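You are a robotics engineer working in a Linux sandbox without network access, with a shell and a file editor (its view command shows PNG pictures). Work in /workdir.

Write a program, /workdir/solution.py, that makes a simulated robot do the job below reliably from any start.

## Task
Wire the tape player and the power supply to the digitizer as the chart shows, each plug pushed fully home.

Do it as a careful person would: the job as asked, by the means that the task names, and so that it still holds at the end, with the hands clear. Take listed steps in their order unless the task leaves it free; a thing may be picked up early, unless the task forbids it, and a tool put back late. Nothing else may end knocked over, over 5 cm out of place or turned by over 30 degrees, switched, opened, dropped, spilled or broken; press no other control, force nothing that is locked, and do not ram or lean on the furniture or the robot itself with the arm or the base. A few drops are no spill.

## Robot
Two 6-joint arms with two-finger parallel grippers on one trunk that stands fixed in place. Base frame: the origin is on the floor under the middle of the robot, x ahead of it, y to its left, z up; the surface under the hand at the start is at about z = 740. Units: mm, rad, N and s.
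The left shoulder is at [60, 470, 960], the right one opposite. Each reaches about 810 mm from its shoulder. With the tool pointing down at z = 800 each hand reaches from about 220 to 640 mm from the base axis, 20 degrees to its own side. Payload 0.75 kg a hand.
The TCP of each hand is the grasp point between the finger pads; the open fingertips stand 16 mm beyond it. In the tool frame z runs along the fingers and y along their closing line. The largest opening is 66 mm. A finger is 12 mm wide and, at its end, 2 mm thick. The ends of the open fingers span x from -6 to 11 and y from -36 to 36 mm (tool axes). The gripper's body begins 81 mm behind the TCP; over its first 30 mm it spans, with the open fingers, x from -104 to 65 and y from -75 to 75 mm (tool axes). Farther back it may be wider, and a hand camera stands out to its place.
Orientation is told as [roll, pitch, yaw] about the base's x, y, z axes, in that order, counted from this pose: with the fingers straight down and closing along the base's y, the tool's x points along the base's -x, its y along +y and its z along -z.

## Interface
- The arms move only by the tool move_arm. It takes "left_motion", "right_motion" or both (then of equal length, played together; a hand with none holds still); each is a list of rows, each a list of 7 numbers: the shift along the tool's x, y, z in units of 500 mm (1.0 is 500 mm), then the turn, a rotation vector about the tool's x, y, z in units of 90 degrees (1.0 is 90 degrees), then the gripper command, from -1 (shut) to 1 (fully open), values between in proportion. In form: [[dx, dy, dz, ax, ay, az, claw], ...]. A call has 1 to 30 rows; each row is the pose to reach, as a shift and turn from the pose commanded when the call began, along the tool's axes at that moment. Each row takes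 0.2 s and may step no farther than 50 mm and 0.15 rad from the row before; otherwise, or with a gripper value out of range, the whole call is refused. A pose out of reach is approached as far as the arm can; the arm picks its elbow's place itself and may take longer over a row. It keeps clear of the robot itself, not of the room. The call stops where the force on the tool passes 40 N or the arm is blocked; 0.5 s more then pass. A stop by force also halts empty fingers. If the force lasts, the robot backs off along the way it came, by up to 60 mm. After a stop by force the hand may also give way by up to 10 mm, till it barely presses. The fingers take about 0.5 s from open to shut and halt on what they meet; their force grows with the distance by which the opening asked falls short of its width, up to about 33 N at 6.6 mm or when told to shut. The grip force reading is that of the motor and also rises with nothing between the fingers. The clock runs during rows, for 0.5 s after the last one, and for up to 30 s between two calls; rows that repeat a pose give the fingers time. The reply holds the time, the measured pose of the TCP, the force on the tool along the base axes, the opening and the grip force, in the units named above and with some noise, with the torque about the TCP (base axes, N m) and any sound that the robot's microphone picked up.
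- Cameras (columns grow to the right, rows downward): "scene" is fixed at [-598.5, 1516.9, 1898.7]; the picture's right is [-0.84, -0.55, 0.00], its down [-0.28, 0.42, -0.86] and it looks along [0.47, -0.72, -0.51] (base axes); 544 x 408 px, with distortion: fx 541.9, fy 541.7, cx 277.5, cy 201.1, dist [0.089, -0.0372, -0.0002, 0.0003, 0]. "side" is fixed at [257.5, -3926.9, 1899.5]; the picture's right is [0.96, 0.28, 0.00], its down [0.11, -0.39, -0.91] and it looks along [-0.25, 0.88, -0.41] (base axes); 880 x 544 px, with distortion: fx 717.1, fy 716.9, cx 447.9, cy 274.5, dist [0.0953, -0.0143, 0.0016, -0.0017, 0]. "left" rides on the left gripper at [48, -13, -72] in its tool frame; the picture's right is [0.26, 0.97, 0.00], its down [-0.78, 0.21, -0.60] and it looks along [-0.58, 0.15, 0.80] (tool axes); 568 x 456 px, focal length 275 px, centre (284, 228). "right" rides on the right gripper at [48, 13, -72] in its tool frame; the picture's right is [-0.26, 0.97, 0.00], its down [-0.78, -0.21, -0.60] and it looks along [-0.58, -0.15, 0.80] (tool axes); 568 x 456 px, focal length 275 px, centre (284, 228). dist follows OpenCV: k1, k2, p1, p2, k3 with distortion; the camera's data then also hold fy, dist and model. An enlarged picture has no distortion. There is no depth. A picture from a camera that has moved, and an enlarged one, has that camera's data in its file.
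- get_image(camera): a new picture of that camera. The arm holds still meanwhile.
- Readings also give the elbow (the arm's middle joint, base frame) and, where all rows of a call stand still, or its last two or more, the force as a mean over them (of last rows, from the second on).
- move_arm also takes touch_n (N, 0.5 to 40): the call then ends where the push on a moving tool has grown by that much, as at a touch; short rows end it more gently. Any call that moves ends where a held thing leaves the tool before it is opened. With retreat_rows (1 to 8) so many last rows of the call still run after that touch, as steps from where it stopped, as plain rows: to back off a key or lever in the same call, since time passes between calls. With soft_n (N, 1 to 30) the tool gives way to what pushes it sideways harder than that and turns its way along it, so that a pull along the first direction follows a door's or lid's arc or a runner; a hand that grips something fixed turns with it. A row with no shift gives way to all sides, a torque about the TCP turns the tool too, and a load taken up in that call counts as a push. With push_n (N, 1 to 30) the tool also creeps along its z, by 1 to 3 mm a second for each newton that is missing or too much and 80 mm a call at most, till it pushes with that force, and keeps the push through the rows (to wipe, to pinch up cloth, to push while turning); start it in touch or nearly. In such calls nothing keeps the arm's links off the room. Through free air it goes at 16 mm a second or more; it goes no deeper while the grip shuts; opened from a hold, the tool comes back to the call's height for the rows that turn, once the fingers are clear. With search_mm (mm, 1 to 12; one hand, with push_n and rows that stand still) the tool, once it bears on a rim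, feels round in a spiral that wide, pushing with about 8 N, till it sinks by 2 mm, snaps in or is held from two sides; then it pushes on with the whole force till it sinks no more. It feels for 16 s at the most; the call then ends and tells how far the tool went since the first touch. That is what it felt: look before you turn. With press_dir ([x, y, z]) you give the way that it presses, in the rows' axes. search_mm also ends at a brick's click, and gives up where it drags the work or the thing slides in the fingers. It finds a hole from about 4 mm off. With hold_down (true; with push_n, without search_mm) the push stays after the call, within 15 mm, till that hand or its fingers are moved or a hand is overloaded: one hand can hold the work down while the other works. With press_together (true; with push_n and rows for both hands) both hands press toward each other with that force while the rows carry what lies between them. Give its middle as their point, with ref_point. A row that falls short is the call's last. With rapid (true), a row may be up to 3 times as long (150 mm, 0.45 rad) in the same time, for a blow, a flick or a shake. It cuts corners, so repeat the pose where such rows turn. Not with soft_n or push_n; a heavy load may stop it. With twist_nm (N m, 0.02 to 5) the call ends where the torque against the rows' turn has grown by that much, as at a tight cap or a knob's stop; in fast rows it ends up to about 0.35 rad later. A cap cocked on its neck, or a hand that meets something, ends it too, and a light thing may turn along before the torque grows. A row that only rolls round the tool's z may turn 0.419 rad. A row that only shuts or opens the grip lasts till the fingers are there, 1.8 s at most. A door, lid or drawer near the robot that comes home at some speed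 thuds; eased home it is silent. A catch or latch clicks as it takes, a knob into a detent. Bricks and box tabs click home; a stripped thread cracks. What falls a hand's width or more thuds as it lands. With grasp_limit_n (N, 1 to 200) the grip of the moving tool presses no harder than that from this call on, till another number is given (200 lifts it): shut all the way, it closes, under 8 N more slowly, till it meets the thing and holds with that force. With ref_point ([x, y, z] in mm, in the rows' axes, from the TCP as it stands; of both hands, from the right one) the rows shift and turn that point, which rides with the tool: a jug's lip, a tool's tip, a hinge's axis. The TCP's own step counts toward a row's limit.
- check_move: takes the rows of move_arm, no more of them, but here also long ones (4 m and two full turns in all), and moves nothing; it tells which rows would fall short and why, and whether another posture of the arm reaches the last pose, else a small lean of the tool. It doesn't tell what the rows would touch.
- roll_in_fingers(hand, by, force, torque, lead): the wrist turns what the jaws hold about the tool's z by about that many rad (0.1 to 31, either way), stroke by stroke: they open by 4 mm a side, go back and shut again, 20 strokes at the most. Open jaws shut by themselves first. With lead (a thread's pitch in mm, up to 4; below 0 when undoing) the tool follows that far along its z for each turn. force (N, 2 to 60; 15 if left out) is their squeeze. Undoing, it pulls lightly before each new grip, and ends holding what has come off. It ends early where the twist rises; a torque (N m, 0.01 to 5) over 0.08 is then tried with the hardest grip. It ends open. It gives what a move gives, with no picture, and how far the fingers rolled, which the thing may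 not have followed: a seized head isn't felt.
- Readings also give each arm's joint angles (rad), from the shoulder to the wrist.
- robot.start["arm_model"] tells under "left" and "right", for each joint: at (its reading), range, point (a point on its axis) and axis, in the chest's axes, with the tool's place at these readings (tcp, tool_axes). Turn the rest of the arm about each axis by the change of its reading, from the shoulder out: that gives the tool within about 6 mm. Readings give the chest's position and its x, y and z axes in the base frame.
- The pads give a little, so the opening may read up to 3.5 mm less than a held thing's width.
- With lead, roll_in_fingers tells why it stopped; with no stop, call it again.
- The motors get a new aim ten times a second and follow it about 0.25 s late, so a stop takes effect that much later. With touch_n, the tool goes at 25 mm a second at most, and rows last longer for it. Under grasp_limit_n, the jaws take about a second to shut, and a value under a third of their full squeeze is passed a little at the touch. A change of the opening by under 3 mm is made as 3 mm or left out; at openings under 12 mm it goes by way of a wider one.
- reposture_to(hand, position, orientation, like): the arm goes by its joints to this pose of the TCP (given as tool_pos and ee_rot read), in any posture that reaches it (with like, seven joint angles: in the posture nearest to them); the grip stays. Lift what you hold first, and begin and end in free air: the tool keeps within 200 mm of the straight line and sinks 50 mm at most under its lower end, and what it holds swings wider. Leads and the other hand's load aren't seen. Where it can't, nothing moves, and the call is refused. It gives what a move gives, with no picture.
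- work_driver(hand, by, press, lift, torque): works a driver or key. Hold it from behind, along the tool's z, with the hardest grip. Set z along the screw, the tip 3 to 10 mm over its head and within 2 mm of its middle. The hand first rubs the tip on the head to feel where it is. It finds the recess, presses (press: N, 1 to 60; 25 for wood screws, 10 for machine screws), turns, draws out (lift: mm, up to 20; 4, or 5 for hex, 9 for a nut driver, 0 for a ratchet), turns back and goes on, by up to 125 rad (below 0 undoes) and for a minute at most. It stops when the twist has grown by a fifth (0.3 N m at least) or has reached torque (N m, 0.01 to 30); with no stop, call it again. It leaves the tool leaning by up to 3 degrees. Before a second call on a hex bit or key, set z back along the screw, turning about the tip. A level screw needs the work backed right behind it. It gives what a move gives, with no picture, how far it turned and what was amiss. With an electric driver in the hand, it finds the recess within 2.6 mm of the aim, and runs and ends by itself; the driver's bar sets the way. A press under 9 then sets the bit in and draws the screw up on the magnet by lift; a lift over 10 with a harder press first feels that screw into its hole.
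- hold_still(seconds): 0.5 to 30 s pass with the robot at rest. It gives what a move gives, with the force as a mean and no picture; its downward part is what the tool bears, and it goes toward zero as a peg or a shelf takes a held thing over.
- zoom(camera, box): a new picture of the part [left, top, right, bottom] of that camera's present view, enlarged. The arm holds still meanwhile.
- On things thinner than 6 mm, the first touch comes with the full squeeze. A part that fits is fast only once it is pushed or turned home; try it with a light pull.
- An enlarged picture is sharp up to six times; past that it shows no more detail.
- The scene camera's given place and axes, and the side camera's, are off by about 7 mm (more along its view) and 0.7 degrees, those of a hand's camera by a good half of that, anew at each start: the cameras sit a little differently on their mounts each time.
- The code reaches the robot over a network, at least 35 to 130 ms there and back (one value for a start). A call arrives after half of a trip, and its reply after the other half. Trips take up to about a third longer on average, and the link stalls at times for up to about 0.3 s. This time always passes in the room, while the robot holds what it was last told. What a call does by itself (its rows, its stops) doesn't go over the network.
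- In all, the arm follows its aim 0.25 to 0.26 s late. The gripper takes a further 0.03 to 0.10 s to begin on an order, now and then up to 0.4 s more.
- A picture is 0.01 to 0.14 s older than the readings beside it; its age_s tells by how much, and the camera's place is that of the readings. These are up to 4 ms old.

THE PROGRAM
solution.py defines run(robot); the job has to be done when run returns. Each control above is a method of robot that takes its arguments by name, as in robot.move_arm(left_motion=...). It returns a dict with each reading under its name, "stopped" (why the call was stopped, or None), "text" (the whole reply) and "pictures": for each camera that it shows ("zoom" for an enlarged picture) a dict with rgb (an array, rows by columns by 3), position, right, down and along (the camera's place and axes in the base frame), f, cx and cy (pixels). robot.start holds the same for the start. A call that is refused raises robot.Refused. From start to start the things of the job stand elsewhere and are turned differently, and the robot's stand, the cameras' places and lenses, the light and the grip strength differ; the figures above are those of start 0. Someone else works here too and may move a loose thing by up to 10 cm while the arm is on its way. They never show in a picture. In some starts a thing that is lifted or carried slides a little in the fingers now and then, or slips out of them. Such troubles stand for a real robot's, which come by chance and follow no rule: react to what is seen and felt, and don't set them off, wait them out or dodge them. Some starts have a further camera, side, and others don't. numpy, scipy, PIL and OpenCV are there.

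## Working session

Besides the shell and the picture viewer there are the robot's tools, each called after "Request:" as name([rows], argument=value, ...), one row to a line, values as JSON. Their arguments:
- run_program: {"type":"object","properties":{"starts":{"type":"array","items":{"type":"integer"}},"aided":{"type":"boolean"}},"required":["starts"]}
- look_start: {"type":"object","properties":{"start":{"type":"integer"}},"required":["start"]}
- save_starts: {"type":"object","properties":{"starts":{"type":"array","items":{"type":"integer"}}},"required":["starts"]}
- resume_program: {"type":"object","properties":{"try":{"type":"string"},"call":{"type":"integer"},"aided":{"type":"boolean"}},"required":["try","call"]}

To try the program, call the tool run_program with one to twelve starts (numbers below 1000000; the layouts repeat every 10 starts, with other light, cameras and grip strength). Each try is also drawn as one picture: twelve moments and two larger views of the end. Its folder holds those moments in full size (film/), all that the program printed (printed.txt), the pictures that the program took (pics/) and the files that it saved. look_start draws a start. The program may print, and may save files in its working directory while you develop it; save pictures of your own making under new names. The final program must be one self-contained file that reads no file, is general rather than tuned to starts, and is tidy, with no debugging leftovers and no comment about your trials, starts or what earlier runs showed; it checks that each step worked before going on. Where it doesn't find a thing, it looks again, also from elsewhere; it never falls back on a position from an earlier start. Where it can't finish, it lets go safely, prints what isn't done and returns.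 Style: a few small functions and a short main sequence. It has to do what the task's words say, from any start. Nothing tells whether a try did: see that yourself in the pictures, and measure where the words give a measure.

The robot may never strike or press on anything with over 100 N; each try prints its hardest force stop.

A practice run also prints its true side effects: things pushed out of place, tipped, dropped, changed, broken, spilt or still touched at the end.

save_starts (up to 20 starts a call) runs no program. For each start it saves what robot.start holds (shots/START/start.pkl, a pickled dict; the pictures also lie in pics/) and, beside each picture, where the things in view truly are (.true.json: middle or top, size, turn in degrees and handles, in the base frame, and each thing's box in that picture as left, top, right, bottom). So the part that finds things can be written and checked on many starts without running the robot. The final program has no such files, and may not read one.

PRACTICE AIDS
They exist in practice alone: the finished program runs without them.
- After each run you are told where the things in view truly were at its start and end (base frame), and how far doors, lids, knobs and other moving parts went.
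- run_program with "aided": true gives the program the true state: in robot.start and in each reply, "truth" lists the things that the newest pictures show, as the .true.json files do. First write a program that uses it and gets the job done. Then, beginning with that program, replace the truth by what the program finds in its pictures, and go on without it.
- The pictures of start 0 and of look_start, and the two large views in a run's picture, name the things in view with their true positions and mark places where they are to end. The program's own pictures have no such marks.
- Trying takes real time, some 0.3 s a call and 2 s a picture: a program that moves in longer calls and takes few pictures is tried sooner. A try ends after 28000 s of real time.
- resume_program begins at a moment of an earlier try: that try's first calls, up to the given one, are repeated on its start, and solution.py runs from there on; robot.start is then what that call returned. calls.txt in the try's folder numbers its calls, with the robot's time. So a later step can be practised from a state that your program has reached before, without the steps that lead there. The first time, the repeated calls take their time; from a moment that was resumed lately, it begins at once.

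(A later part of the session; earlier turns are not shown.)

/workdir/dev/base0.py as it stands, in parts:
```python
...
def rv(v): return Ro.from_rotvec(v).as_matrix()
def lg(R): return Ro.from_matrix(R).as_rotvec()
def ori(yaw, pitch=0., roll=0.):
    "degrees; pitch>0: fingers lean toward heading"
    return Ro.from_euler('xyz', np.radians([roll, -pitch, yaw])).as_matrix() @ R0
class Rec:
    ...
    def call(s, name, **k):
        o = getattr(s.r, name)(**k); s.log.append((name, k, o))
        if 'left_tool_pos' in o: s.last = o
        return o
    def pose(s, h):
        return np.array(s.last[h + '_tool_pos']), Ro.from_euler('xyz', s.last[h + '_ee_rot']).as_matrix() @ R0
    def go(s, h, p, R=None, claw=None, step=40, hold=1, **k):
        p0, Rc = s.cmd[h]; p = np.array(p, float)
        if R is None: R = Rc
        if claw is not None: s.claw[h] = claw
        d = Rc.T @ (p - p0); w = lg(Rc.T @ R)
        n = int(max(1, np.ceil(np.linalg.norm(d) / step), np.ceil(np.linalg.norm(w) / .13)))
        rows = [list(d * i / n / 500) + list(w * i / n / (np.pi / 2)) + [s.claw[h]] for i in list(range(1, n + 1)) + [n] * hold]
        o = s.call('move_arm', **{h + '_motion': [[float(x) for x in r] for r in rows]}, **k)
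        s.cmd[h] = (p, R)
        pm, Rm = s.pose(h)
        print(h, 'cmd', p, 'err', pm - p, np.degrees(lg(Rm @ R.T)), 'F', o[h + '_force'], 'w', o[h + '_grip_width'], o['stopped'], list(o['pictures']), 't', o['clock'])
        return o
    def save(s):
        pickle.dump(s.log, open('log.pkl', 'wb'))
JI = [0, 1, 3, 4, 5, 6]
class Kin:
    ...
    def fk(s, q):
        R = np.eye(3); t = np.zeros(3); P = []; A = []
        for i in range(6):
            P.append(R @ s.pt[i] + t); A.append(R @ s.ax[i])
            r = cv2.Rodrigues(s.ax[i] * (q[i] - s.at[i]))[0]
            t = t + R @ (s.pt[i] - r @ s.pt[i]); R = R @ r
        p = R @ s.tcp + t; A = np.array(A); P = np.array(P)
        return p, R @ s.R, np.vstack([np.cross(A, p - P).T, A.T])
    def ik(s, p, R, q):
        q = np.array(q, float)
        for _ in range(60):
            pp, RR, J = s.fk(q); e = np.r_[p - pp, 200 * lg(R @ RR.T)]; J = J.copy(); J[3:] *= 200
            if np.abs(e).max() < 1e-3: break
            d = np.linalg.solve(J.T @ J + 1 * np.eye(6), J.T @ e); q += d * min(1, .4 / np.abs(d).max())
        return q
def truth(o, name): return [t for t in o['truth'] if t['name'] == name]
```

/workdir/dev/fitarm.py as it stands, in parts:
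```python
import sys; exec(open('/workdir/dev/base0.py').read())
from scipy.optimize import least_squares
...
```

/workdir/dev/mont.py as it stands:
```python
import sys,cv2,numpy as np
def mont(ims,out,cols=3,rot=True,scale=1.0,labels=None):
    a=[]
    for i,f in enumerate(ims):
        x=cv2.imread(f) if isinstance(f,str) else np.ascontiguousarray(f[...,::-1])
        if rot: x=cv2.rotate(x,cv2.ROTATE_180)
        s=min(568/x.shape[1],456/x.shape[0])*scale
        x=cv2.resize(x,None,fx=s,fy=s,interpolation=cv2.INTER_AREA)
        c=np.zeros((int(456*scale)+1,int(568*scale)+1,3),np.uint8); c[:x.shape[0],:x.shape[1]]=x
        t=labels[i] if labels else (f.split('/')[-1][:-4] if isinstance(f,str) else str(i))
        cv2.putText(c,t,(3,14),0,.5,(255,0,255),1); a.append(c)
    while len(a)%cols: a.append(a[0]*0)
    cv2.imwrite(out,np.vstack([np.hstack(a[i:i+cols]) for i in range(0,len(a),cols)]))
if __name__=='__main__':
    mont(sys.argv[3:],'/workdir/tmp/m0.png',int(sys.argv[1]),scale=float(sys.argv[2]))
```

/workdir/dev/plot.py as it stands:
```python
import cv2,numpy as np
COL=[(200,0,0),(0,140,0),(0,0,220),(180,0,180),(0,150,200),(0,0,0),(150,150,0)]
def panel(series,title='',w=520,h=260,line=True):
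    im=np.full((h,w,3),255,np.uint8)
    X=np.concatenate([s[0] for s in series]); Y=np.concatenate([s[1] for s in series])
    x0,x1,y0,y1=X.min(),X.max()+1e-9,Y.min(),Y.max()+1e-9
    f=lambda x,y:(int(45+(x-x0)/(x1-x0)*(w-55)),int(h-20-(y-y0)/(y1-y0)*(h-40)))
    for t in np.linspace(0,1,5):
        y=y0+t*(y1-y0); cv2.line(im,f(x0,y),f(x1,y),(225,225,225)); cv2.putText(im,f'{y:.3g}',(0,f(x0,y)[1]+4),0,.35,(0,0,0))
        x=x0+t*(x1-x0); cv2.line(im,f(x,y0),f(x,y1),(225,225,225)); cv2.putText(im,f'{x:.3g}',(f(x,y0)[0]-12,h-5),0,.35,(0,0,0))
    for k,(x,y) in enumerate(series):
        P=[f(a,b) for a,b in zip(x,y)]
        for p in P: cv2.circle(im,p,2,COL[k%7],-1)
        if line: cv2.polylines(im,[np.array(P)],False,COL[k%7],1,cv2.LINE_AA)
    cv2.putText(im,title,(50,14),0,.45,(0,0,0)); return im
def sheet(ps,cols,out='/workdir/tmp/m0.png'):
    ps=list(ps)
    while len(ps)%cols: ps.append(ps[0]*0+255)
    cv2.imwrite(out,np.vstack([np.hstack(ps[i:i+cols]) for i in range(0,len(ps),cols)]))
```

```bash
cd /workdir; cat > dev/rect.py <<'EOF'
exec(open('/workdir/dev/base0.py').read())
V,X=pickle.load(open('tmp/sfm0.pkl','rb'))
G=rv(np.array([-.06,.14,.84])/57.3); o=np.array([400,0,900])
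for v in V: v['ct']=G@(v['ct']-o)*(1-.0035)+o+[-1.85,3.42,-1.26]; v['Rt']=G@v['Rt']
masks={}
for h in ('left','right'):
    st=np.array([v['rgb'].max(2) for v in V if v['h']==h]); masks[h]=255-cv2.dilate((np.percentile(st,75,axis=0)<75).astype(np.uint8)*255,np.ones((11,11)))
def rect(P,n,vs):
    out=[]
    for v in vs:
        y=(P-v['ct'])@v['Rt']; uv=(275.4*y[...,:2]/y[...,2:]+[283.5,227.5]).astype(np.float32)
        im=cv2.remap(v['rgb'],uv,None,cv2.INTER_CUBIC).astype(np.float32); m=cv2.remap(masks[v['h']],uv,None,cv2.INTER_NEAREST)
        d=v['ct']-P; w=(m>0)*(y[...,2]>0)*np.clip(d@n/np.linalg.norm(d,axis=2)/y[...,2]**2*1e4,0,9)**3
        out.append((im,w))
    return (sum(i*w[...,None] for i,w in out)/(1e-9+sum(w for i,w in out))[...,None]).astype(np.uint8)
ims=[]
for name,c,yaw,(W,Dp,H) in (('dig',[559,-66.4],-88,(240,140,75)),('psu',[576,-305],-106,(110,140,75)),('tape',[619,282],-83,(360,250,90))):
    a=np.radians(yaw); ex=np.array([np.cos(a),np.sin(a),0]); ey=np.array([-np.sin(a),np.cos(a),0]); ez=np.array([0,0,1.]); c=np.r_[c,740]
    s=4 if name!='tape' else 4
    u=np.arange(-W/2-10,W/2+10,1/s); z=np.arange(H+10,-10,-1/s); d=np.arange(Dp/2+10,-Dp/2-10,-1/s)
    if name=='tape': d=d[d<-40]
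    fr=rect(c+u[None,:,None]*ex+z[:,None,None]*ez-Dp/2*ey,-ey,V[:50]); top=rect(c+u[None,:,None]*ex+d[:,None,None]*ey+H*ez,ez,V[:50])
    for im,vv in ((fr,z),(top,d)):
        for x in range(-180,181,10):
            px=int((x-u[0])*s); cv2.line(im,(px,0),(px,6),(255,0,255)); 
            if x%20==0: cv2.putText(im,str(x),(px-8,18),0,.4,(255,0,255))
        for y in range(-120,121,10):
            py=int((vv[0]-y)*s); cv2.line(im,(0,py),(6,py),(255,0,255)); cv2.putText(im,str(y),(8,py+4),0,.4,(255,0,255))
    ims.append(np.vstack([top,fr]))
a=np.hstack(ims[:2]); b=np.zeros((ims[2].shape[0],a.shape[1],3),np.uint8); b[:,:ims[2].shape[1]]=ims[2]
cv2.imwrite('tmp/m0.png',np.vstack([a,b])[...,::-1])
EOF
python3 dev/rect.py
```

```text
(no output)
```

View /workdir/tmp/m0.png

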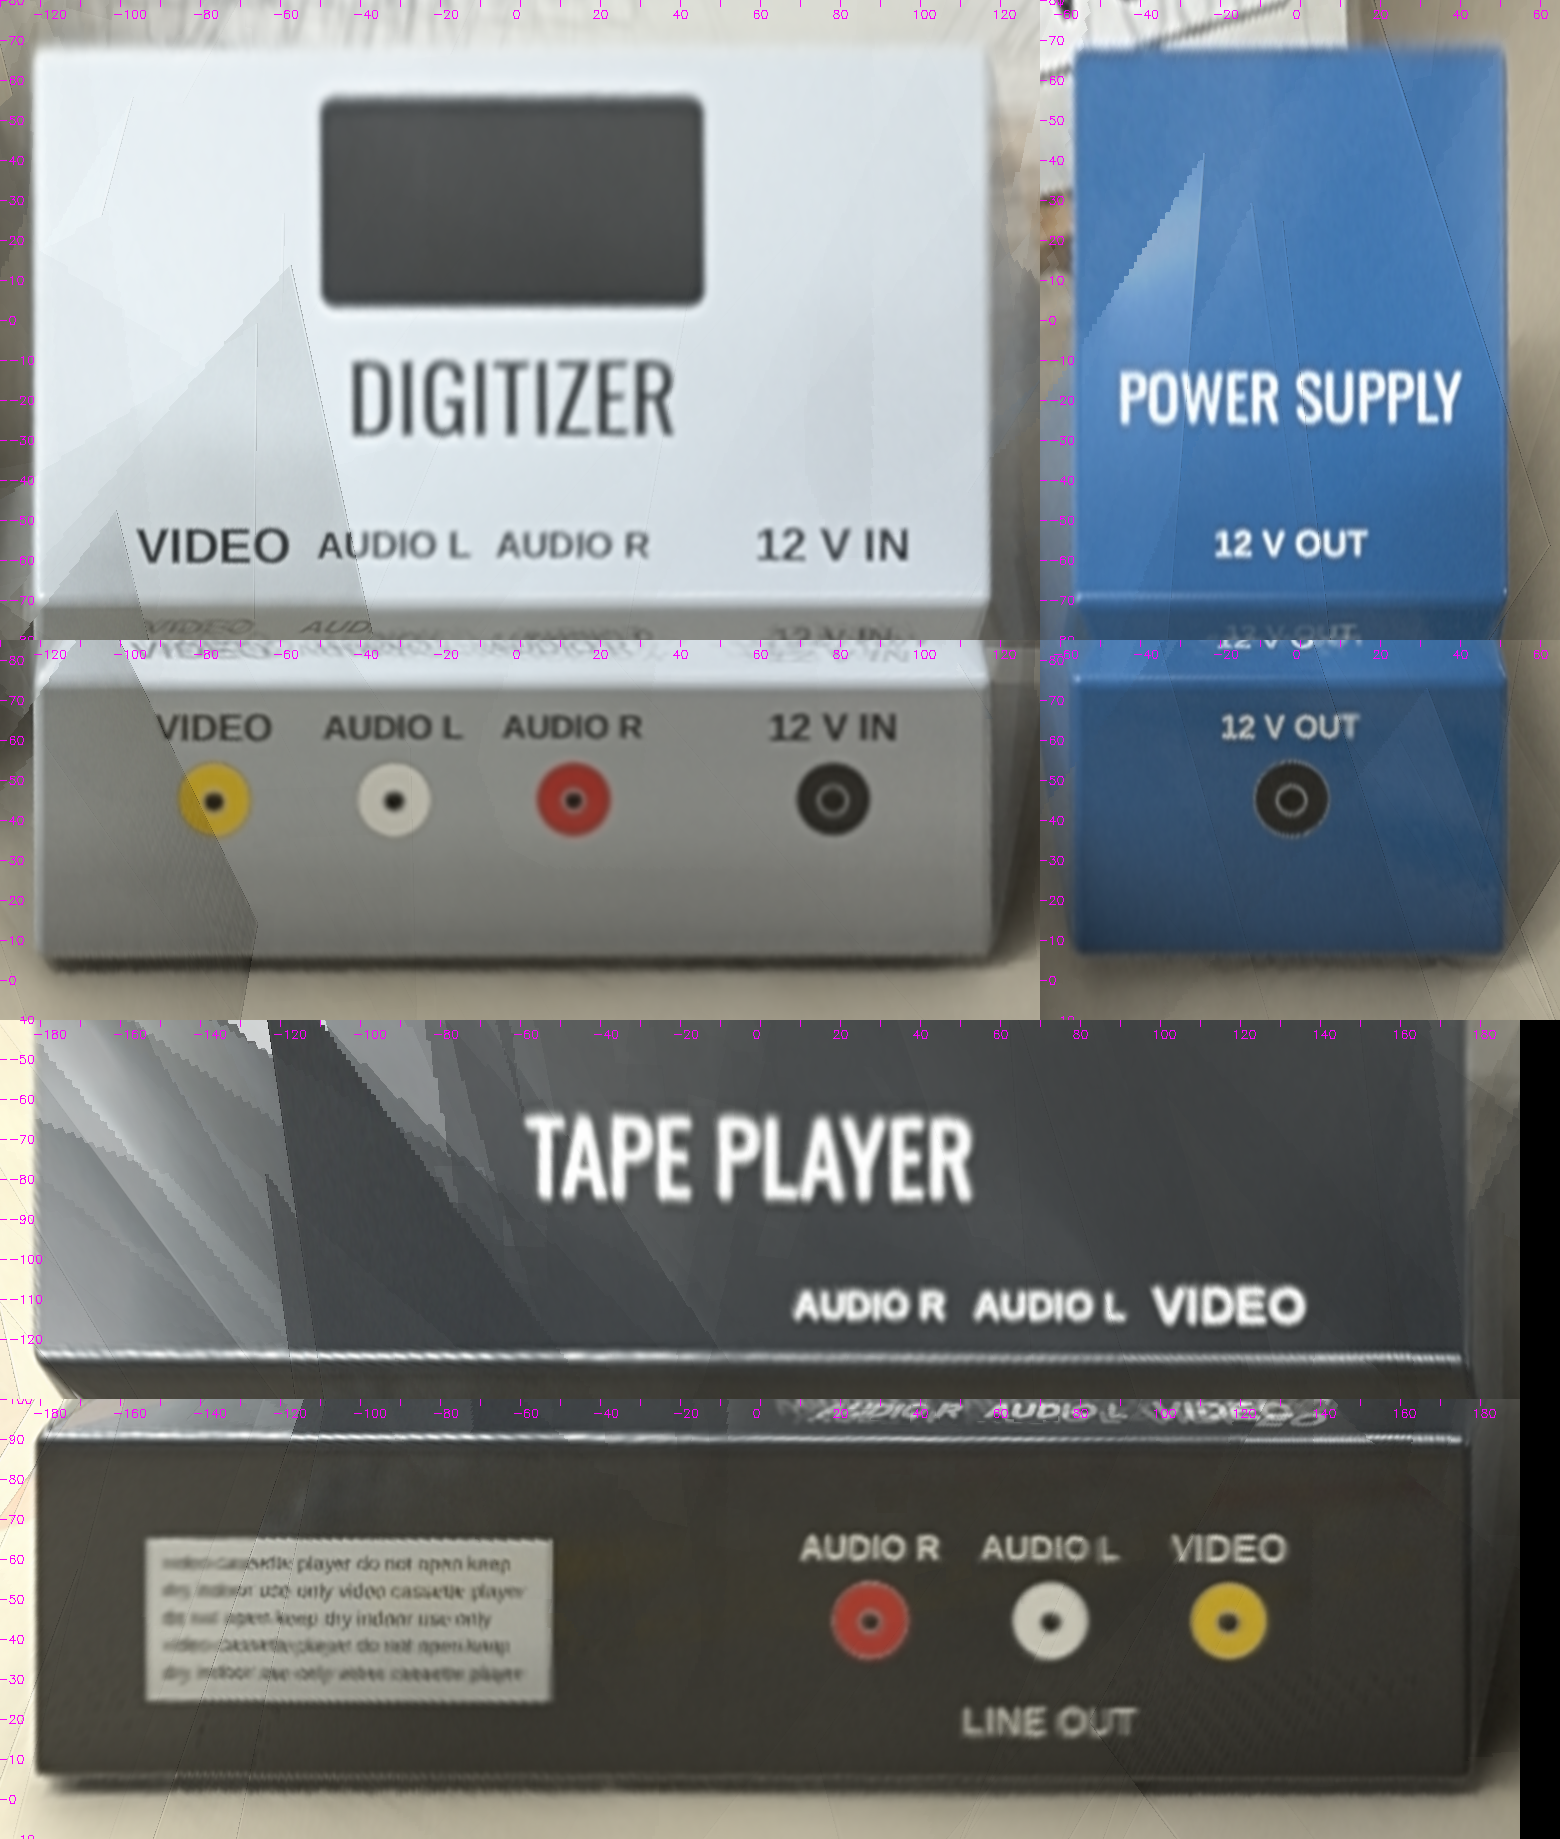

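```bash
cd /workdir
cat >> dev/base0.py <<'EOF'
OFF0 = dict(left=np.radians([0.03, 0.26, -0.42, -0.62, 1.39, 0.1]), right=np.radians([0.52, 0.19, -0.21, -1.01, -0.31, -2.56]))
class Rec2(Rec):
    def __init__(s, robot):
        super().__init__(robot); s.K = {h: Kin(robot.start, h) for h in ('left', 'right')}
    def q(s, h): return s.K[h].ik(*s.pose(h), np.array(s.last[h + '_joint angles'])[JI]) + OFF0[h]
    def true(s, h): return s.K[h].fk(s.q(h))[:2]
    def goto(s, h, p, R, it=1, dq=0, **k):
        K = s.K[h]; qd = K.ik(np.array(p, float), R, s.q(h)); 
        import io, contextlib
        for i in range(it):
            q = s.q(h); e = qd - q
            hi = np.array([2, 9, 5, 2, 3, 3]) / 1e3; lo = -np.array([2, 27, 6, 2, 3, 3]) / 1e3
            c = np.where(e > .001, hi, np.where(e < -.001, lo, (hi + lo) / 2))
            if i and e[1] * ep[1] > 0 and abs(e[1]) > .001: c[1] = cp[1] + e[1]
            with contextlib.redirect_stdout(io.StringIO()): o = s.go(h, *K.fk(qd - OFF0[h] + c + dq)[:2], **k)
            ep, cp = e, c
            pm, Rm = s.true(h)
            print(h, 'goal', np.array(p), 'err', pm - p, np.degrees(lg(Rm @ R.T)), 'F', o[h + '_force'], 'w', o[h + '_grip_width'], o['stopped'])
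            if np.linalg.norm(pm - p) < .8: break
        return o
def hd(a): return np.array([np.cos(np.radians(a)), np.sin(np.radians(a)), 0])
EOF
cat dev/base0.py > solution.py; cat >> solution.py <<'EOF'
def run(robot):
    r = Rec2(robot); h = 'right'
    try:
        r.goto('left', [400, 40, 880], ori(-90, 40))
        r.goto(h, [400, -110, 880], ori(0, 0), claw=-.6, it=2)
        r.call('get_image', camera='left')
        r.goto(h, [400, -110, 880], ori(-90, 0), it=2)
        r.call('get_image', camera='left')
        r.goto('left', [400, 60, 800], ori(-100, 30))
        R = ori(-98, 20); c = np.array([384., -71 + 2, 746.5]) - 4 * hd(-98); g = c - 8 * R[:, 2]
        r.goto(h, g + [0, 0, 40], R, claw=-.1, it=2)
        r.call('get_image', camera=h)
        r.goto(h, g, R, it=3)
        r.call('get_image', camera=h)
        r.go(h, *r.cmd[h], claw=-1, hold=4)
        r.call('get_image', camera=h); r.call('get_image', camera='left')
        r.goto(h, g + [0, 0, 50], R)
        o = r.call('get_image', camera=h); r.call('zoom', camera=h, box=[184, 108, 384, 268]); print(truth(o, 'yellow plug'), r.true(h))
        r.goto('left', [400, 130, 830], ori(-70, 20))
        a = np.radians(-88); jack = np.array([559, -66.4, 785]) - 77 * hd(-88) - 70 * hd(2)
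        R = ori(2, 20); g = jack - 8 * R[:, 2] - 29 * hd(2)
        r.goto(h, g - 25 * hd(2), R, it=3)
        o = r.call('get_image', camera=h); r.call('zoom', camera=h, box=[184, 108, 384, 268]); print(truth(o, 'yellow plug'), r.true(h))
        r.goto(h, g - 5 * hd(2), R, it=4)
        o = r.call('get_image', camera=h); r.call('zoom', camera=h, box=[184, 108, 384, 268]); print(truth(o, 'yellow plug'), r.true(h))
        r.call('get_image', camera='left')
        print(jack, r.cmd)
    finally:
        r.save(); pickle.dump((r.cmd, r.claw), open('state.pkl', 'wb'))
EOF
```

```text
(no output)
```

Request:
run_program(starts=[0], aided=true)

```text
start 0: the program ran to its end; ended at 41 s after 34 calls; force stops 3, the hardest at 43 N; side effects: vt yellow lead b is still touched; picture: runs/005_start0/film.png
truly, at the start (base frame, mm): yellow lead middle [413.0, 141.0, 743.0]; yellow plug middle [440.0, 354.0, 746.0], turned -7.0 degrees; yellow plug middle [384.0, -71.0, 746.0], turned 172.0 degrees; white lead middle [366.0, 146.0, 743.0]; white plug middle [393.0, 388.0, 746.0], turned -7.0 degrees; white plug middle [328.0, -94.0, 747.0], turned 173.0 degrees; red lead middle [339.0, 120.0, 743.0]; red plug middle [309.0, 402.0, 746.0], turned 11.0 degrees; red plug middle [369.0, -163.0, 746.0], turned 12.0 degrees; black lead middle [435.0, -137.0, 743.0]; black plug middle [423.0, 55.0, 746.0], turned -179.0 degrees; black plug middle [447.0, -328.0, 746.0], turned 174.0 degrees; digitizer middle [559.0, -66.0, 777.0], turned -88.0 degrees; power supply middle [576.0, -305.0, 777.0], turned -106.0 degrees
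truly, at the end (base frame, mm): yellow lead middle [362.0, 29.0, 950.0]; yellow plug middle [373.0, 102.0, 758.0], turned 17.0 degrees; yellow plug middle [431.0, -3.0, 1128.0], turned -119.0 degrees; white lead middle [365.0, 145.0, 743.0]; white plug middle [394.0, 387.0, 747.0], turned 0.0 degrees; white plug middle [330.0, -95.0, 747.0], turned 166.0 degrees; red lead middle [339.0, 120.0, 743.0]; red plug middle [309.0, 402.0, 747.0], turned 30.0 degrees; red plug middle [369.0, -163.0, 747.0], turned 13.0 degrees; black lead middle [435.0, -136.0, 743.0]; black plug middle [423.0, 55.0, 747.0], turned 177.0 degrees; black plug middle [447.0, -328.0, 747.0], turned 29.0 degrees; tape player middle [619.0, 282.0, 785.0], turned -83.0 degrees; digitizer middle [559.0, -66.0, 777.0], turned -88.0 degrees
 'yellow plug', 'centre': [398.0, -43.0, 922.0], 'size': [13.0, 13.0, 52.0], 'yaw': -141.0, 'tilt': 78, 'foot_top_z': [909.0, 935.0]}] (array([394.6, -57.9, 931.7]), array([[ 0.1,  1. ,  0.1],
       [ 1. , -0.1, -0.2],
       [-0.2,  0.1, -1. ]]))
left goal [400 130 830] err [ 0.  -1.2  6.6] [-0.9 -0.   0.7] F [7.6, -5.3, -4.0] w 66.1 None
right goal [429.7   6.1 792.5] err [  7.4   1.4 122.5] [ 7.6 -4.7  1.3] F [6.5, 10.3, -0.9] w 11.5 None
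right goal [429.7   6.1 792.5] err [ 4.3  6.7 90.5] [ 7.8 -3.8  0.4] F [0.9, 1.7, 0.2] w 11.5 stopped in row 5 (right hand): the force on the tool passed its limit at 40 N (the readings are from after the stop) (hand on the other arm); the commanded pose is now the measured one
right goal [429.7   6.1 792.5] err [ 3.1 12.1 62.8] [ 7.2 -3.1 -0.5] F [6.1, 7.6, 2.0] w 11.5 stopped in row 5 (right hand): the force on the tool passed its limit at 40 N (the readings are from after the stop) (hand on the other arm); the commanded pose is now the measured one
[{'name': 'yellow plug', 'centre': [435.0, 316.0, 747.0], 'size': [13.0, 13.0, 52.0], 'yaw': -36.0, 'tilt': 90, 'foot_top_z': [738.0, 755.0]}, {'name': 'yellow plug', 'centre': [420.0, 19.0, 842.0], 'size': [13.0, 13.0, 52.0], 'yaw': -98.0, 'tilt': 91, 'foot_top_z': [834.0, 851.0]}] (array([432.8,  18.2, 855.3]), array([[-0.9, -0. ,  0.4],
       [ 0. ,  1. ,  0.1],
       [-0.4,  0.1, -0.9]]))
right goal [449.6   6.8 792.5] err [ -4.1 -11.9 323.2] [ 27.2 -15.5  -0.5] F [-0.1, 0.4, -5.6] w 11.5 None
right goal [449.6   6.8 792.5] err [-14.7  -4.  -30.1] [0.3 2.4 0.1] F [-8.5, -13.4, 2.9] w 11.5 None
right goal [449.6   6.8 792.5] err [ -7.9 -18.  349.3] [ 29.  -16.9  -0.6] F [-0.3, -0.3, -5.5] w 11.5 None
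right goal [449.6   6.8 792.5] err [ -8.7 -16.8 351.1] [ 29.  -17.4  -0.5] F [-1.1, -2.0, 0.7] w 11.5 None
[{'name': 'yellow plug', 'centre': [373.0, 102.0, 758.0], 'size': [13.0, 13.0, 52.0], 'yaw': 17.0, 'tilt': 49, 'foot_top_z': [734.0, 781.0]}, {'name': 'yellow plug', 'centre': [431.0, -3.0, 1128.0], 'size': [13.0, 13.0, 52.0], 'yaw': -119.0, 'tilt': 109, 'foot_top_z': [1111.0, 1145.0]}] (array([ 441. ,  -10. , 1143.7]), array([[-0.8, -0.1,  0.6],
       [ 0.2,  0.9,  0.4],
       [-0.6,  0.5, -0.7]]))
[486.4   8.1 785. ] {'left': (array([404.5, 128.1, 843.2]), array([[-0.3,  0.9,  0.2],
       [ 0.9,  0.4, -0.3],
       [-0.4,  0. , -0.9]])), 'right': (array([449.8,   3.6, 788.7]), array([[-0.9,  0. ,  0.3],
       [ 0. ,  1. ,  0. ],
       [-0.3,  0. , -0.9]]))}
```

```bash
cd /workdir; cut -c1-330 runs/005_start0/printed.txt | head -20; python3 dev/mont.py 3 .9 $(ls runs/005_start0/pics/*.png | tail -n +5 | head -9)
```

```text
left goal [400  40 880] err [-3.4  3.1 -3.8] [0.1 0.2 0.3] F [-8.3, 5.4, 2.3] w 66.1 None
right goal [ 400 -110  880] err [-4.2 -1.8 -1.6] [-0.3  0.4 -0. ] F [-5.5, -5.6, 0.9] w 12.9 None
right goal [ 400 -110  880] err [-1.5 -0.4 -2. ] [-0.1  0.3  0. ] F [-7.7, -7.6, -0.5] w 12.9 None
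right goal [ 400 -110  880] err [1.9 1.6 2.1] [ 0.4 -0.1 -0.1] F [7.2, 8.1, -1.8] w 12.9 None
right goal [ 400 -110  880] err [0.2 0.6 0.8] [0.4 0.  0. ] F [10.3, 8.7, -0.4] w 12.9 None
left goal [400  60 800] err [-1.7 -0.8  1.3] [-0.2  0.3  0.1] F [-7.7, 7.1, 2.1] w 66.1 None
right goal [384.9 -62.3 794. ] err [ 3.7 -6.2 15.8] [ 3.3 -0.6  1.3] F [-8.6, -12.0, 0.6] w 29.7 None
right goal [384.9 -62.3 794. ] err [ 2.7 -7.1 10.9] [ 2.6 -0.1  1.3] F [-9.3, -13.0, 0.6] w 29.7 None
right goal [384.9 -62.3 754. ] err [ 3.6 -6.1 50.5] [ 2.8 -0.3  1.3] F [-0.8, -0.7, 1.2] w 29.7 None
right goal [384.9 -62.3 754. ] err [ -7.8 -20.4   4.8] [-1.2  2.3  1.3] F [-6.7, -7.3, 25.9] w 29.4 None
right goal [384.9 -62.3 754. ] err [ -7.8 -20.1   5.6] [-1.5  1.8  1.4] F [-2.0, -1.0, 6.3] w 29.7 stopped in row 3 (right hand): the force on the tool passed its limit at 43 N (the readings are from after the stop); the commanded pose is now the measured one
right cmd [ 348.4 -114.5  638.9] err [ 28.7  30.1 121. ] [ 9.9 -5.9  1.4] F [5.2, 6.8, 2.5] w 11.5 None [] t 20.3
right goal [384.9 -62.3 804. ] err [  9.7   4.4 127.7] [ 9.8 -5.6  1. ] F [-0.9, -0.5, -5.0] w 11.5 None
[{'name': 'yellow plug', 'centre': [438.0, 321.0, 747.0], 'size': [13.0, 13.0, 52.0], 'yaw': -5.0, 'tilt': 90, 'foot_top_z': [739.0, 754.0]}, {'name': 'yellow plug', 'centre': [398.0, -43.0, 922.0], 'size': [13.0, 13.0, 52.0], 'yaw': -141.0, 'tilt': 78, 'foot_top_z': [909.0, 935.0]}] (array([394.6, -57.9, 931.7]), array([[ 0.1, 
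       [ 1. , -0.1, -0.2],
       [-0.2,  0.1, -1. ]]))
left goal [400 130 830] err [ 0.  -1.2  6.6] [-0.9 -0.   0.7] F [7.6, -5.3, -4.0] w 66.1 None
right goal [429.7   6.1 792.5] err [  7.4   1.4 122.5] [ 7.6 -4.7  1.3] F [6.5, 10.3, -0.9] w 11.5 None
right goal [429.7   6.1 792.5] err [ 4.3  6.7 90.5] [ 7.8 -3.8  0.4] F [0.9, 1.7, 0.2] w 11.5 stopped in row 5 (right hand): the force on the tool passed its limit at 40 N (the readings are from after the stop) (hand on the other arm); the commanded pose is now the measured one
right goal [429.7   6.1 792.5] err [ 3.1 12.1 62.8] [ 7.2 -3.1 -0.5] F [6.1, 7.6, 2.0] w 11.5 stopped in row 5 (right hand): the force on the tool passed its limit at 40 N (the readings are from after the stop) (hand on the other arm); the commanded pose is now the measured one
```

View /workdir/tmp/m0.png

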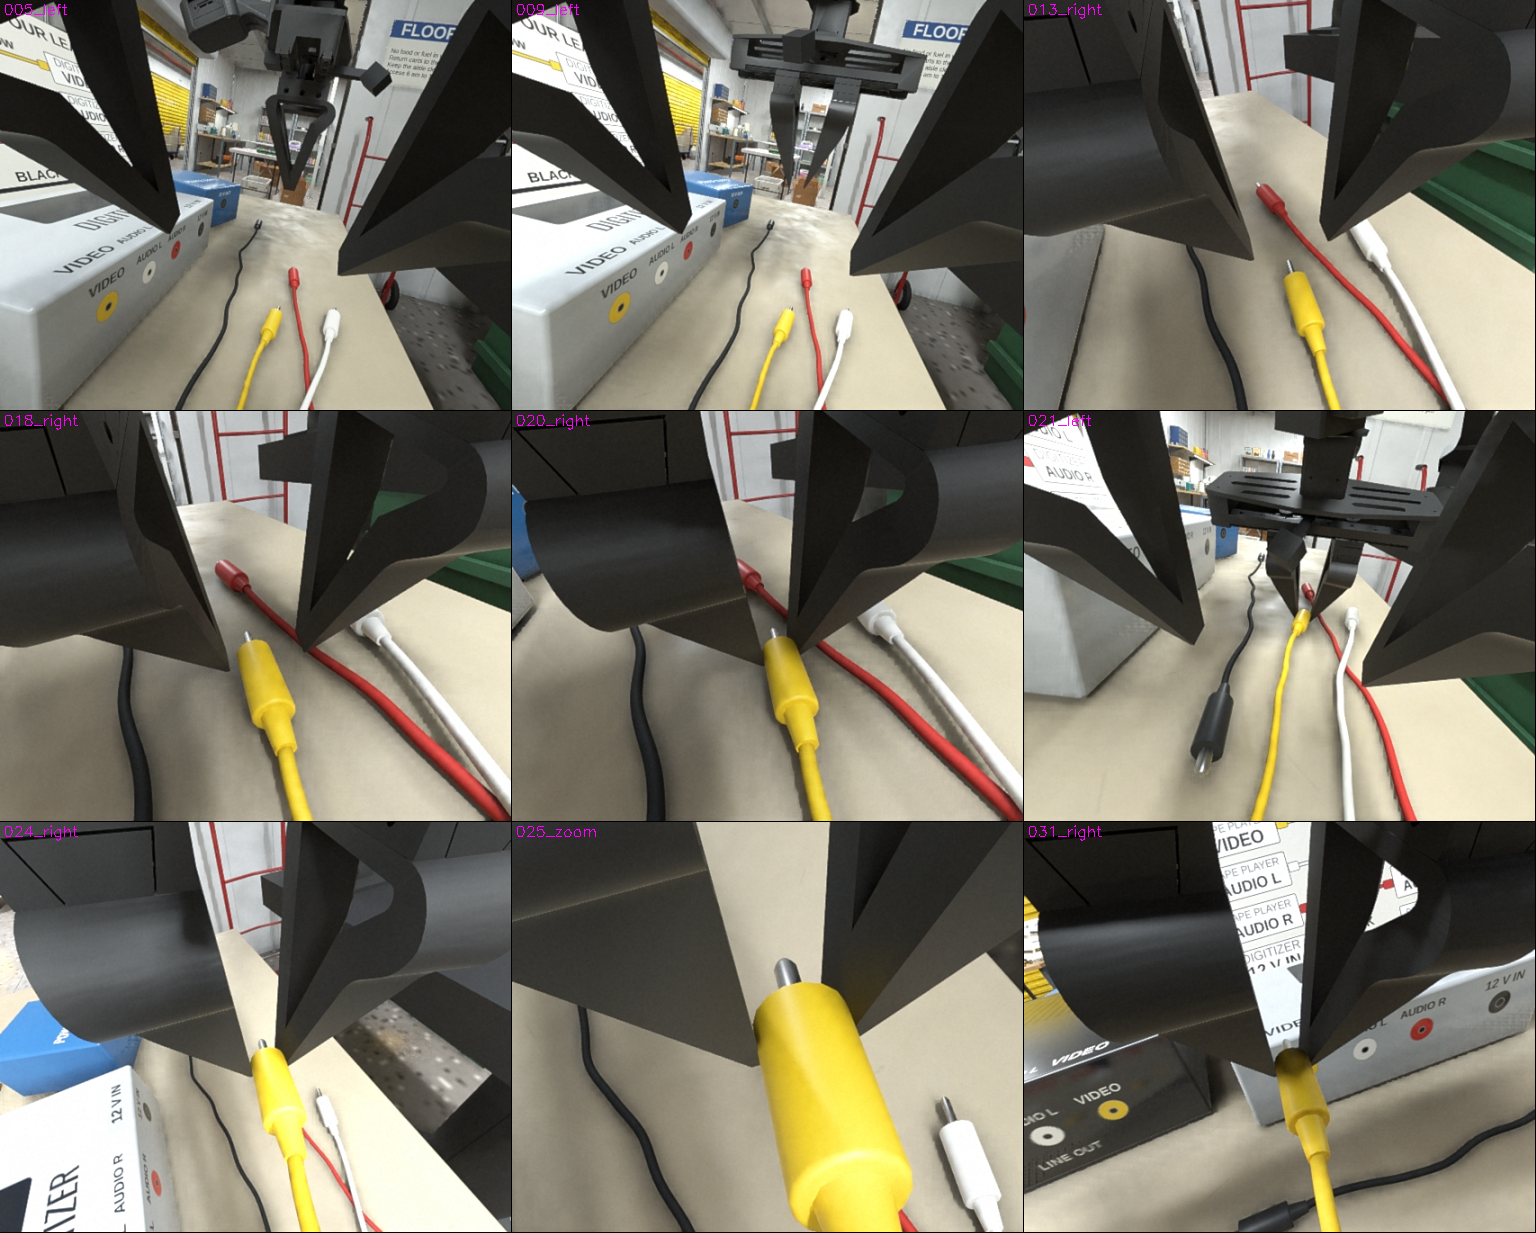

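```bash
cd /workdir; python3 - <<'EOF'
s=open('dev/base0.py').read()
s=s.replace("        s.cmd[h] = (p, R)\n","        s.cmd[h] = (p, R) if not o['stopped'] else s.pose(h)\n")
open('dev/base0.py','w').write(s)
EOF
cat dev/base0.py > solution.py; cat >> solution.py <<'EOF'
def look(r, h):
    o = r.call('get_image', camera=h); r.call('zoom', camera=h, box=[184, 108, 384, 268]); print([(t['centre'], t['yaw'], t['tilt']) for t in truth(o, 'yellow plug') + truth(o, 'digitizer')], r.true(h)[0])
def run(robot):
    r = Rec2(robot); h = 'right'
    try:
        r.goto('left', [330, 450, 1000], ori(0))
        R = ori(-98, 18); c = np.array([384., -71 + 2, 746.5]) - 6 * hd(-98); g = c - 9.5 * R[:, 2]
        r.goto(h, g + [0, 0, 40], R, claw=-.1, it=2)
        look(r, h)
        r.goto(h, g, R, it=3)
        look(r, h)
        r.go(h, *r.cmd[h], claw=-1, hold=4)
        look(r, h)
        r.goto(h, g + [0, 0, 50], R)
        look(r, h)
        a = np.radians(-88); jack = np.array([559, -66.4, 785]) - 77 * hd(-88) - 70 * hd(2)
        R = ori(2, 18); g = jack - 9.5 * R[:, 2] - 31 * hd(2)
        r.goto(h, g - 25 * hd(2), R, it=3)
        look(r, h)
        r.goto(h, g - 5 * hd(2), R, it=4)
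        look(r, h)
        r.goto(h, g - 1 * hd(2), R, it=4)
        look(r, h)
        o = r.call('move_arm', right_motion=[[0, 0, 0, 0, 0, 0, -1]] * 5, push_n=10, search_mm=4, press_dir=list(R.T @ hd(2)))
        print(o['text'], r.true(h)[0] - g)
        look(r, h)
        o = r.call('move_arm', right_motion=[[0, 0, 0, 0, 0, 0, -1]] * 10, push_n=20, press_dir=list(R.T @ hd(2)))
        print(o['text'], r.true(h)[0] - g)
        look(r, h)
    finally:
        r.save(); pickle.dump((r.cmd, r.claw), open('state.pkl', 'wb'))
EOF
```

```text
(no output)
```

Request:
run_program(starts=[0], aided=true)

```text
start 0: the program ran to its end; ended at 36 s after 39 calls; force stops 0; side effects: vt yellow lead b is still touched; picture: runs/006_start0/film.png
truly, at the start (base frame, mm): yellow lead middle [413.0, 141.0, 743.0]; yellow plug middle [440.0, 354.0, 746.0], turned -7.0 degrees; yellow plug middle [384.0, -71.0, 746.0], turned 172.0 degrees; white lead middle [366.0, 146.0, 743.0]; white plug middle [393.0, 388.0, 746.0], turned -7.0 degrees; white plug middle [328.0, -94.0, 747.0], turned 173.0 degrees; red lead middle [339.0, 120.0, 743.0]; red plug middle [309.0, 402.0, 746.0], turned 11.0 degrees; red plug middle [369.0, -163.0, 746.0], turned 12.0 degrees; black lead middle [435.0, -137.0, 743.0]; black plug middle [423.0, 55.0, 746.0], turned -179.0 degrees; black plug middle [447.0, -328.0, 746.0], turned 174.0 degrees; digitizer middle [559.0, -66.0, 777.0], turned -88.0 degrees; power supply middle [576.0, -305.0, 777.0], turned -106.0 degrees
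truly, at the end (base frame, mm): yellow lead middle [394.0, 155.0, 762.0]; yellow plug middle [436.0, 350.0, 747.0], turned -24.0 degrees; yellow plug middle [481.0, 34.0, 814.0], turned -88.0 degrees; white lead middle [366.0, 146.0, 743.0]; white plug middle [393.0, 388.0, 746.0], turned -7.0 degrees; white plug middle [328.0, -94.0, 747.0], turned 167.0 degrees; red lead middle [339.0, 120.0, 743.0]; red plug middle [309.0, 402.0, 746.0], turned 11.0 degrees; red plug middle [369.0, -163.0, 746.0], turned 10.0 degrees; black lead middle [435.0, -137.0, 743.0]; black plug middle [423.0, 55.0, 746.0], turned -179.0 degrees; digitizer middle [570.0, -63.0, 777.0], turned -94.0 degrees; tape player middle [619.0, 282.0, 785.0], turned -83.0 degrees; power supply middle [576.0, -305.0, 777.0], turned -106.0 degrees; wiring chart middle [776.0, -153.0, 882.0], turned -89.0 degrees
.9 794. ] err [-1.5  1.5  0.9] [-0.   0.1 -0.1] F [6.8, 12.8, -5.4] w 11.5 None
[([438.0, 350.0, 747.0], -24.0, 90), ([460.0, 8.0, 784.0], -90.0, 91), ([559.0, -66.0, 777.0], -88.0, 0)] [450.    8.3 794.9]
clock: 34.1
left_tool_pos: [330.1, 448.6, 1002.1]
left_ee_rot: [-0.033, -0.033, 0.0]
left_force: [-0.8, -0.1, 0.1]
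left_mean force: [1.76, -0.31, -0.1]
left_ft_torque: [0.01, -0.1, 0.0]
left_grip_width: 66.1
left_finger_force: 0.1
left_joint angles: [0.056, -0.291, 0.0, 2.073, 0.031, 1.326, 0.047]
left_elbow: [31.2, 472.0, 1263.9]
right_tool_pos: [467.2, 19.7, 820.0]
right_ee_rot: [0.056, -0.3, -0.014]
right_force: [-4.7, -7.6, -0.6]
right_mean force: [-16.58, -12.41, -0.19]
right_ft_torque: [0.16, -0.11, 0.03]
right_grip_width: 11.5
right_finger_force: 33.3
right_joint angles: [0.942, 1.1, 0.0, 0.581, -0.222, 1.248, 0.995]
right_elbow: [232.9, -231.9, 1043.1]
right joints allow a turn about the tool's z of: [1.92, -4.014]
the right tool went since the first touch: [13.8, 5.6, 6.8]
chest position: [-0.1, -0.1, 959.9]
chest axes: [[1.0, 0.0, 0.0], [0.0, 1.0, 0.0], [0.0, 0.0, 1.0]]
stopped in row 5 (right hand): it sank and bears again, or is held from two sides; the commanded pose is now the measured one [13.7 15.8 26.1]
[([437.0, 350.0, 747.0], -24.0, 90), ([477.0, 23.0, 809.0], -90.0, 91), ([568.0, -63.0, 777.0], -93.0, 0)] [466.2  22.8 820.1]
clock: 35.7
left_tool_pos: [330.1, 448.6, 1002.2]
left_ee_rot: [-0.033, -0.033, 0.0]
left_force: [-1.2, -0.1, 0.0]
left_mean force: [-1.11, -0.01, -0.81]
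left_ft_torque: [0.04, -0.09, 0.0]
left_grip_width: 66.1
left_finger_force: 0.0
left_joint angles: [0.056, -0.291, 0.0, 2.073, 0.031, 1.326, 0.047]
left_elbow: [31.2, 472.0, 1263.9]
right_tool_pos: [472.3, 30.8, 824.7]
right_ee_rot: [0.066, -0.293, 0.005]
right_force: [-14.2, -8.4, 1.1]
right_mean force: [-13.59, -11.62, 0.85]
right_ft_torque: [0.08, -0.15, 0.0]
right_grip_width: 11.5
right_finger_force: 33.0
right_joint angles: [0.941, 1.232, 0.0, 0.3, -0.197, 1.382, 0.941]
right_elbow: [238.0, -225.0, 1002.8]
right hand out of reach, approached as far as the arm can: row 4 (row 4: joint 2 at its end (1 is at the shoulder); short by 0.0 mm and 0.0 rad)
right joints allow a turn about the tool's z of: [2.094, -3.84]
chest position: [-0.3, -0.1, 959.9]
chest axes: [[1.0, 0.0, 0.0002], [0.0, 1.0, 0.0], [-0.0002, 0.0, 1.0]] [18.7 26.6 30.7]
[([436.0, 350.0, 747.0], -24.0, 90), ([481.0, 34.0, 814.0], -88.0, 91), ([570.0, -63.0, 777.0], -94.0, 0)] [471.2  33.6 824.8]
```

```bash
cd /workdir; grep -E "goal|^\[|cmd" runs/006_start0/printed.txt | cut -c1-200; python3 dev/mont.py 4 .7 $(ls runs/006_start0/pics/*.png | tail -n +7 | head -16)
```

```text
left goal [ 330  450 1000] err [-1.3  0.6  3.7] [-1.1 -0.5 -0.2] F [6.2, -1.4, 3.7] w 66.1 None
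right goal [385.2 -60.2 795.5] err [-0.5  2.9  1.1] [ 0.1 -0.1  0.3] F [-9.3, -12.5, 0.5] w 30.1 None
right goal [385.2 -60.2 795.5] err [-0.3 -0.  -2.4] [-0.1  0.1 -0. ] F [11.2, 14.7, -2.2] w 30.1 None
[([440.0, 354.0, 746.0], -7.0, 90), ([384.0, -71.0, 746.0], 172.0, 90), ([559.0, -66.0, 777.0], -88.0, 0)] [385.  -60.2 793.2]
right goal [385.2 -60.2 755.5] err [-0.9 -0.8  2.8] [-0.2  0.1 -0.2] F [-11.8, -17.5, 9.0] w 30.1 None
right goal [385.2 -60.2 755.5] err [ 0.1 -0.1  2.7] [-0.4  0.  -0.3] F [-14.5, -19.6, 12.0] w 29.7 None
right goal [385.2 -60.2 755.5] err [0.5 0.3 2.7] [-0.1  0.1 -0.1] F [8.2, 12.2, -0.1] w 29.7 None
[([440.0, 354.0, 746.0], -7.0, 90), ([384.0, -71.0, 746.0], 172.0, 90), ([559.0, -66.0, 777.0], -88.0, 0)] [385.7 -59.9 758.2]
right cmd [387.5 -58.5 769.1] err [-1.2 -3.6 -9.8] [-1.2  0.8 -0.2] F [6.9, 7.8, 0.0] w 11.5 None [] t 13.0
[([440.0, 354.0, 746.0], -7.0, 90), ([385.0, -71.0, 748.0], 170.0, 91), ([559.0, -66.0, 777.0], -88.0, 0)] [386.3 -59.9 758.5]
right goal [385.2 -60.2 805.5] err [-1.4  0.4 -3.9] [-0.8  0.6 -0.1] F [-1.0, -1.9, -4.8] w 11.5 None
[([439.0, 349.0, 747.0], -8.0, 90), ([383.0, -71.0, 791.0], 167.0, 92), ([559.0, -66.0, 777.0], -88.0, 0)] [383.8 -59.7 801.7]
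right goal [427.5   6.1 794. ] err [-2.2  0.3 -4.9] [-0.5 -0.   0.3] F [9.1, 14.8, -3.9] w 11.5 None
right goal [427.5   6.1 794. ] err [-0.6  0.8  1.7] [-0.1  0.  -0.1] F [-0.4, 0.4, -4.2] w 11.5 None
right goal [427.5   6.1 794. ] err [-0.2  0.2  1.6] [0. 0. 0.] F [3.8, 7.5, 1.3] w 11.5 None
[([438.0, 350.0, 747.0], -24.0, 90), ([438.0, 6.0, 785.0], -90.0, 91), ([559.0, -66.0, 777.0], -88.0, 0)] [427.3   6.2 795.7]
right goal [447.4   6.8 794. ] err [-0.2 -1.3  0.3] [ 0.1  0.1 -0.1] F [-9.7, -13.1, 1.0] w 11.5 None
right goal [447.4   6.8 794. ] err [-0.1 -1.3 -4. ] [-0.5  0.4 -0.3] F [-9.6, -13.2, 0.6] w 11.5 None
right goal [447.4   6.8 794. ] err [-0.1 -1.  -3.6] [-0.5  0.3 -0. ] F [-1.1, -3.4, -3.1] w 11.5 None
right goal [447.4   6.8 794. ] err [ 0.3  0.2 -1.6] [-0.2  0.2 -0. ] F [7.1, 12.0, -3.3] w 11.5 None
[([438.0, 350.0, 747.0], -24.0, 90), ([458.0, 6.0, 782.0], -90.0, 91), ([559.0, -66.0, 777.0], -88.0, 0)] [447.8   7.  792.4]
right goal [451.4   6.9 794. ] err [-1.7  2.5 -0.5] [-0.1  0.2  0.1] F [-12.0, -15.3, 2.4] w 11.5 None
right goal [451.4   6.9 794. ] err [-1.6  2.3 -1.8] [-0.1  0.2 -0.1] F [3.5, 8.2, -2.8] w 11.5 None
right goal [451.4   6.9 794. ] err [-1.5  1.6  0.6] [-0.   0.1 -0.1] F [10.3, 16.5, -3.2] w 11.5 None
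right goal [451.4   6.9 794. ] err [-1.5  1.5  0.9] [-0.   0.1 -0.1] F [6.8, 12.8, -5.4] w 11.5 None
[([438.0, 350.0, 747.0], -24.0, 90), ([460.0, 8.0, 784.0], -90.0, 91), ([559.0, -66.0, 777.0], -88.0, 0)] [450.    8.3 794.9]
[([437.0, 350.0, 747.0], -24.0, 90), ([477.0, 23.0, 809.0], -90.0, 91), ([568.0, -63.0, 777.0], -93.0, 0)] [466.2  22.8 820.1]
[([436.0, 350.0, 747.0], -24.0, 90), ([481.0, 34.0, 814.0], -88.0, 91), ([570.0, -63.0, 777.0], -94.0, 0)] [471.2  33.6 824.8]
```

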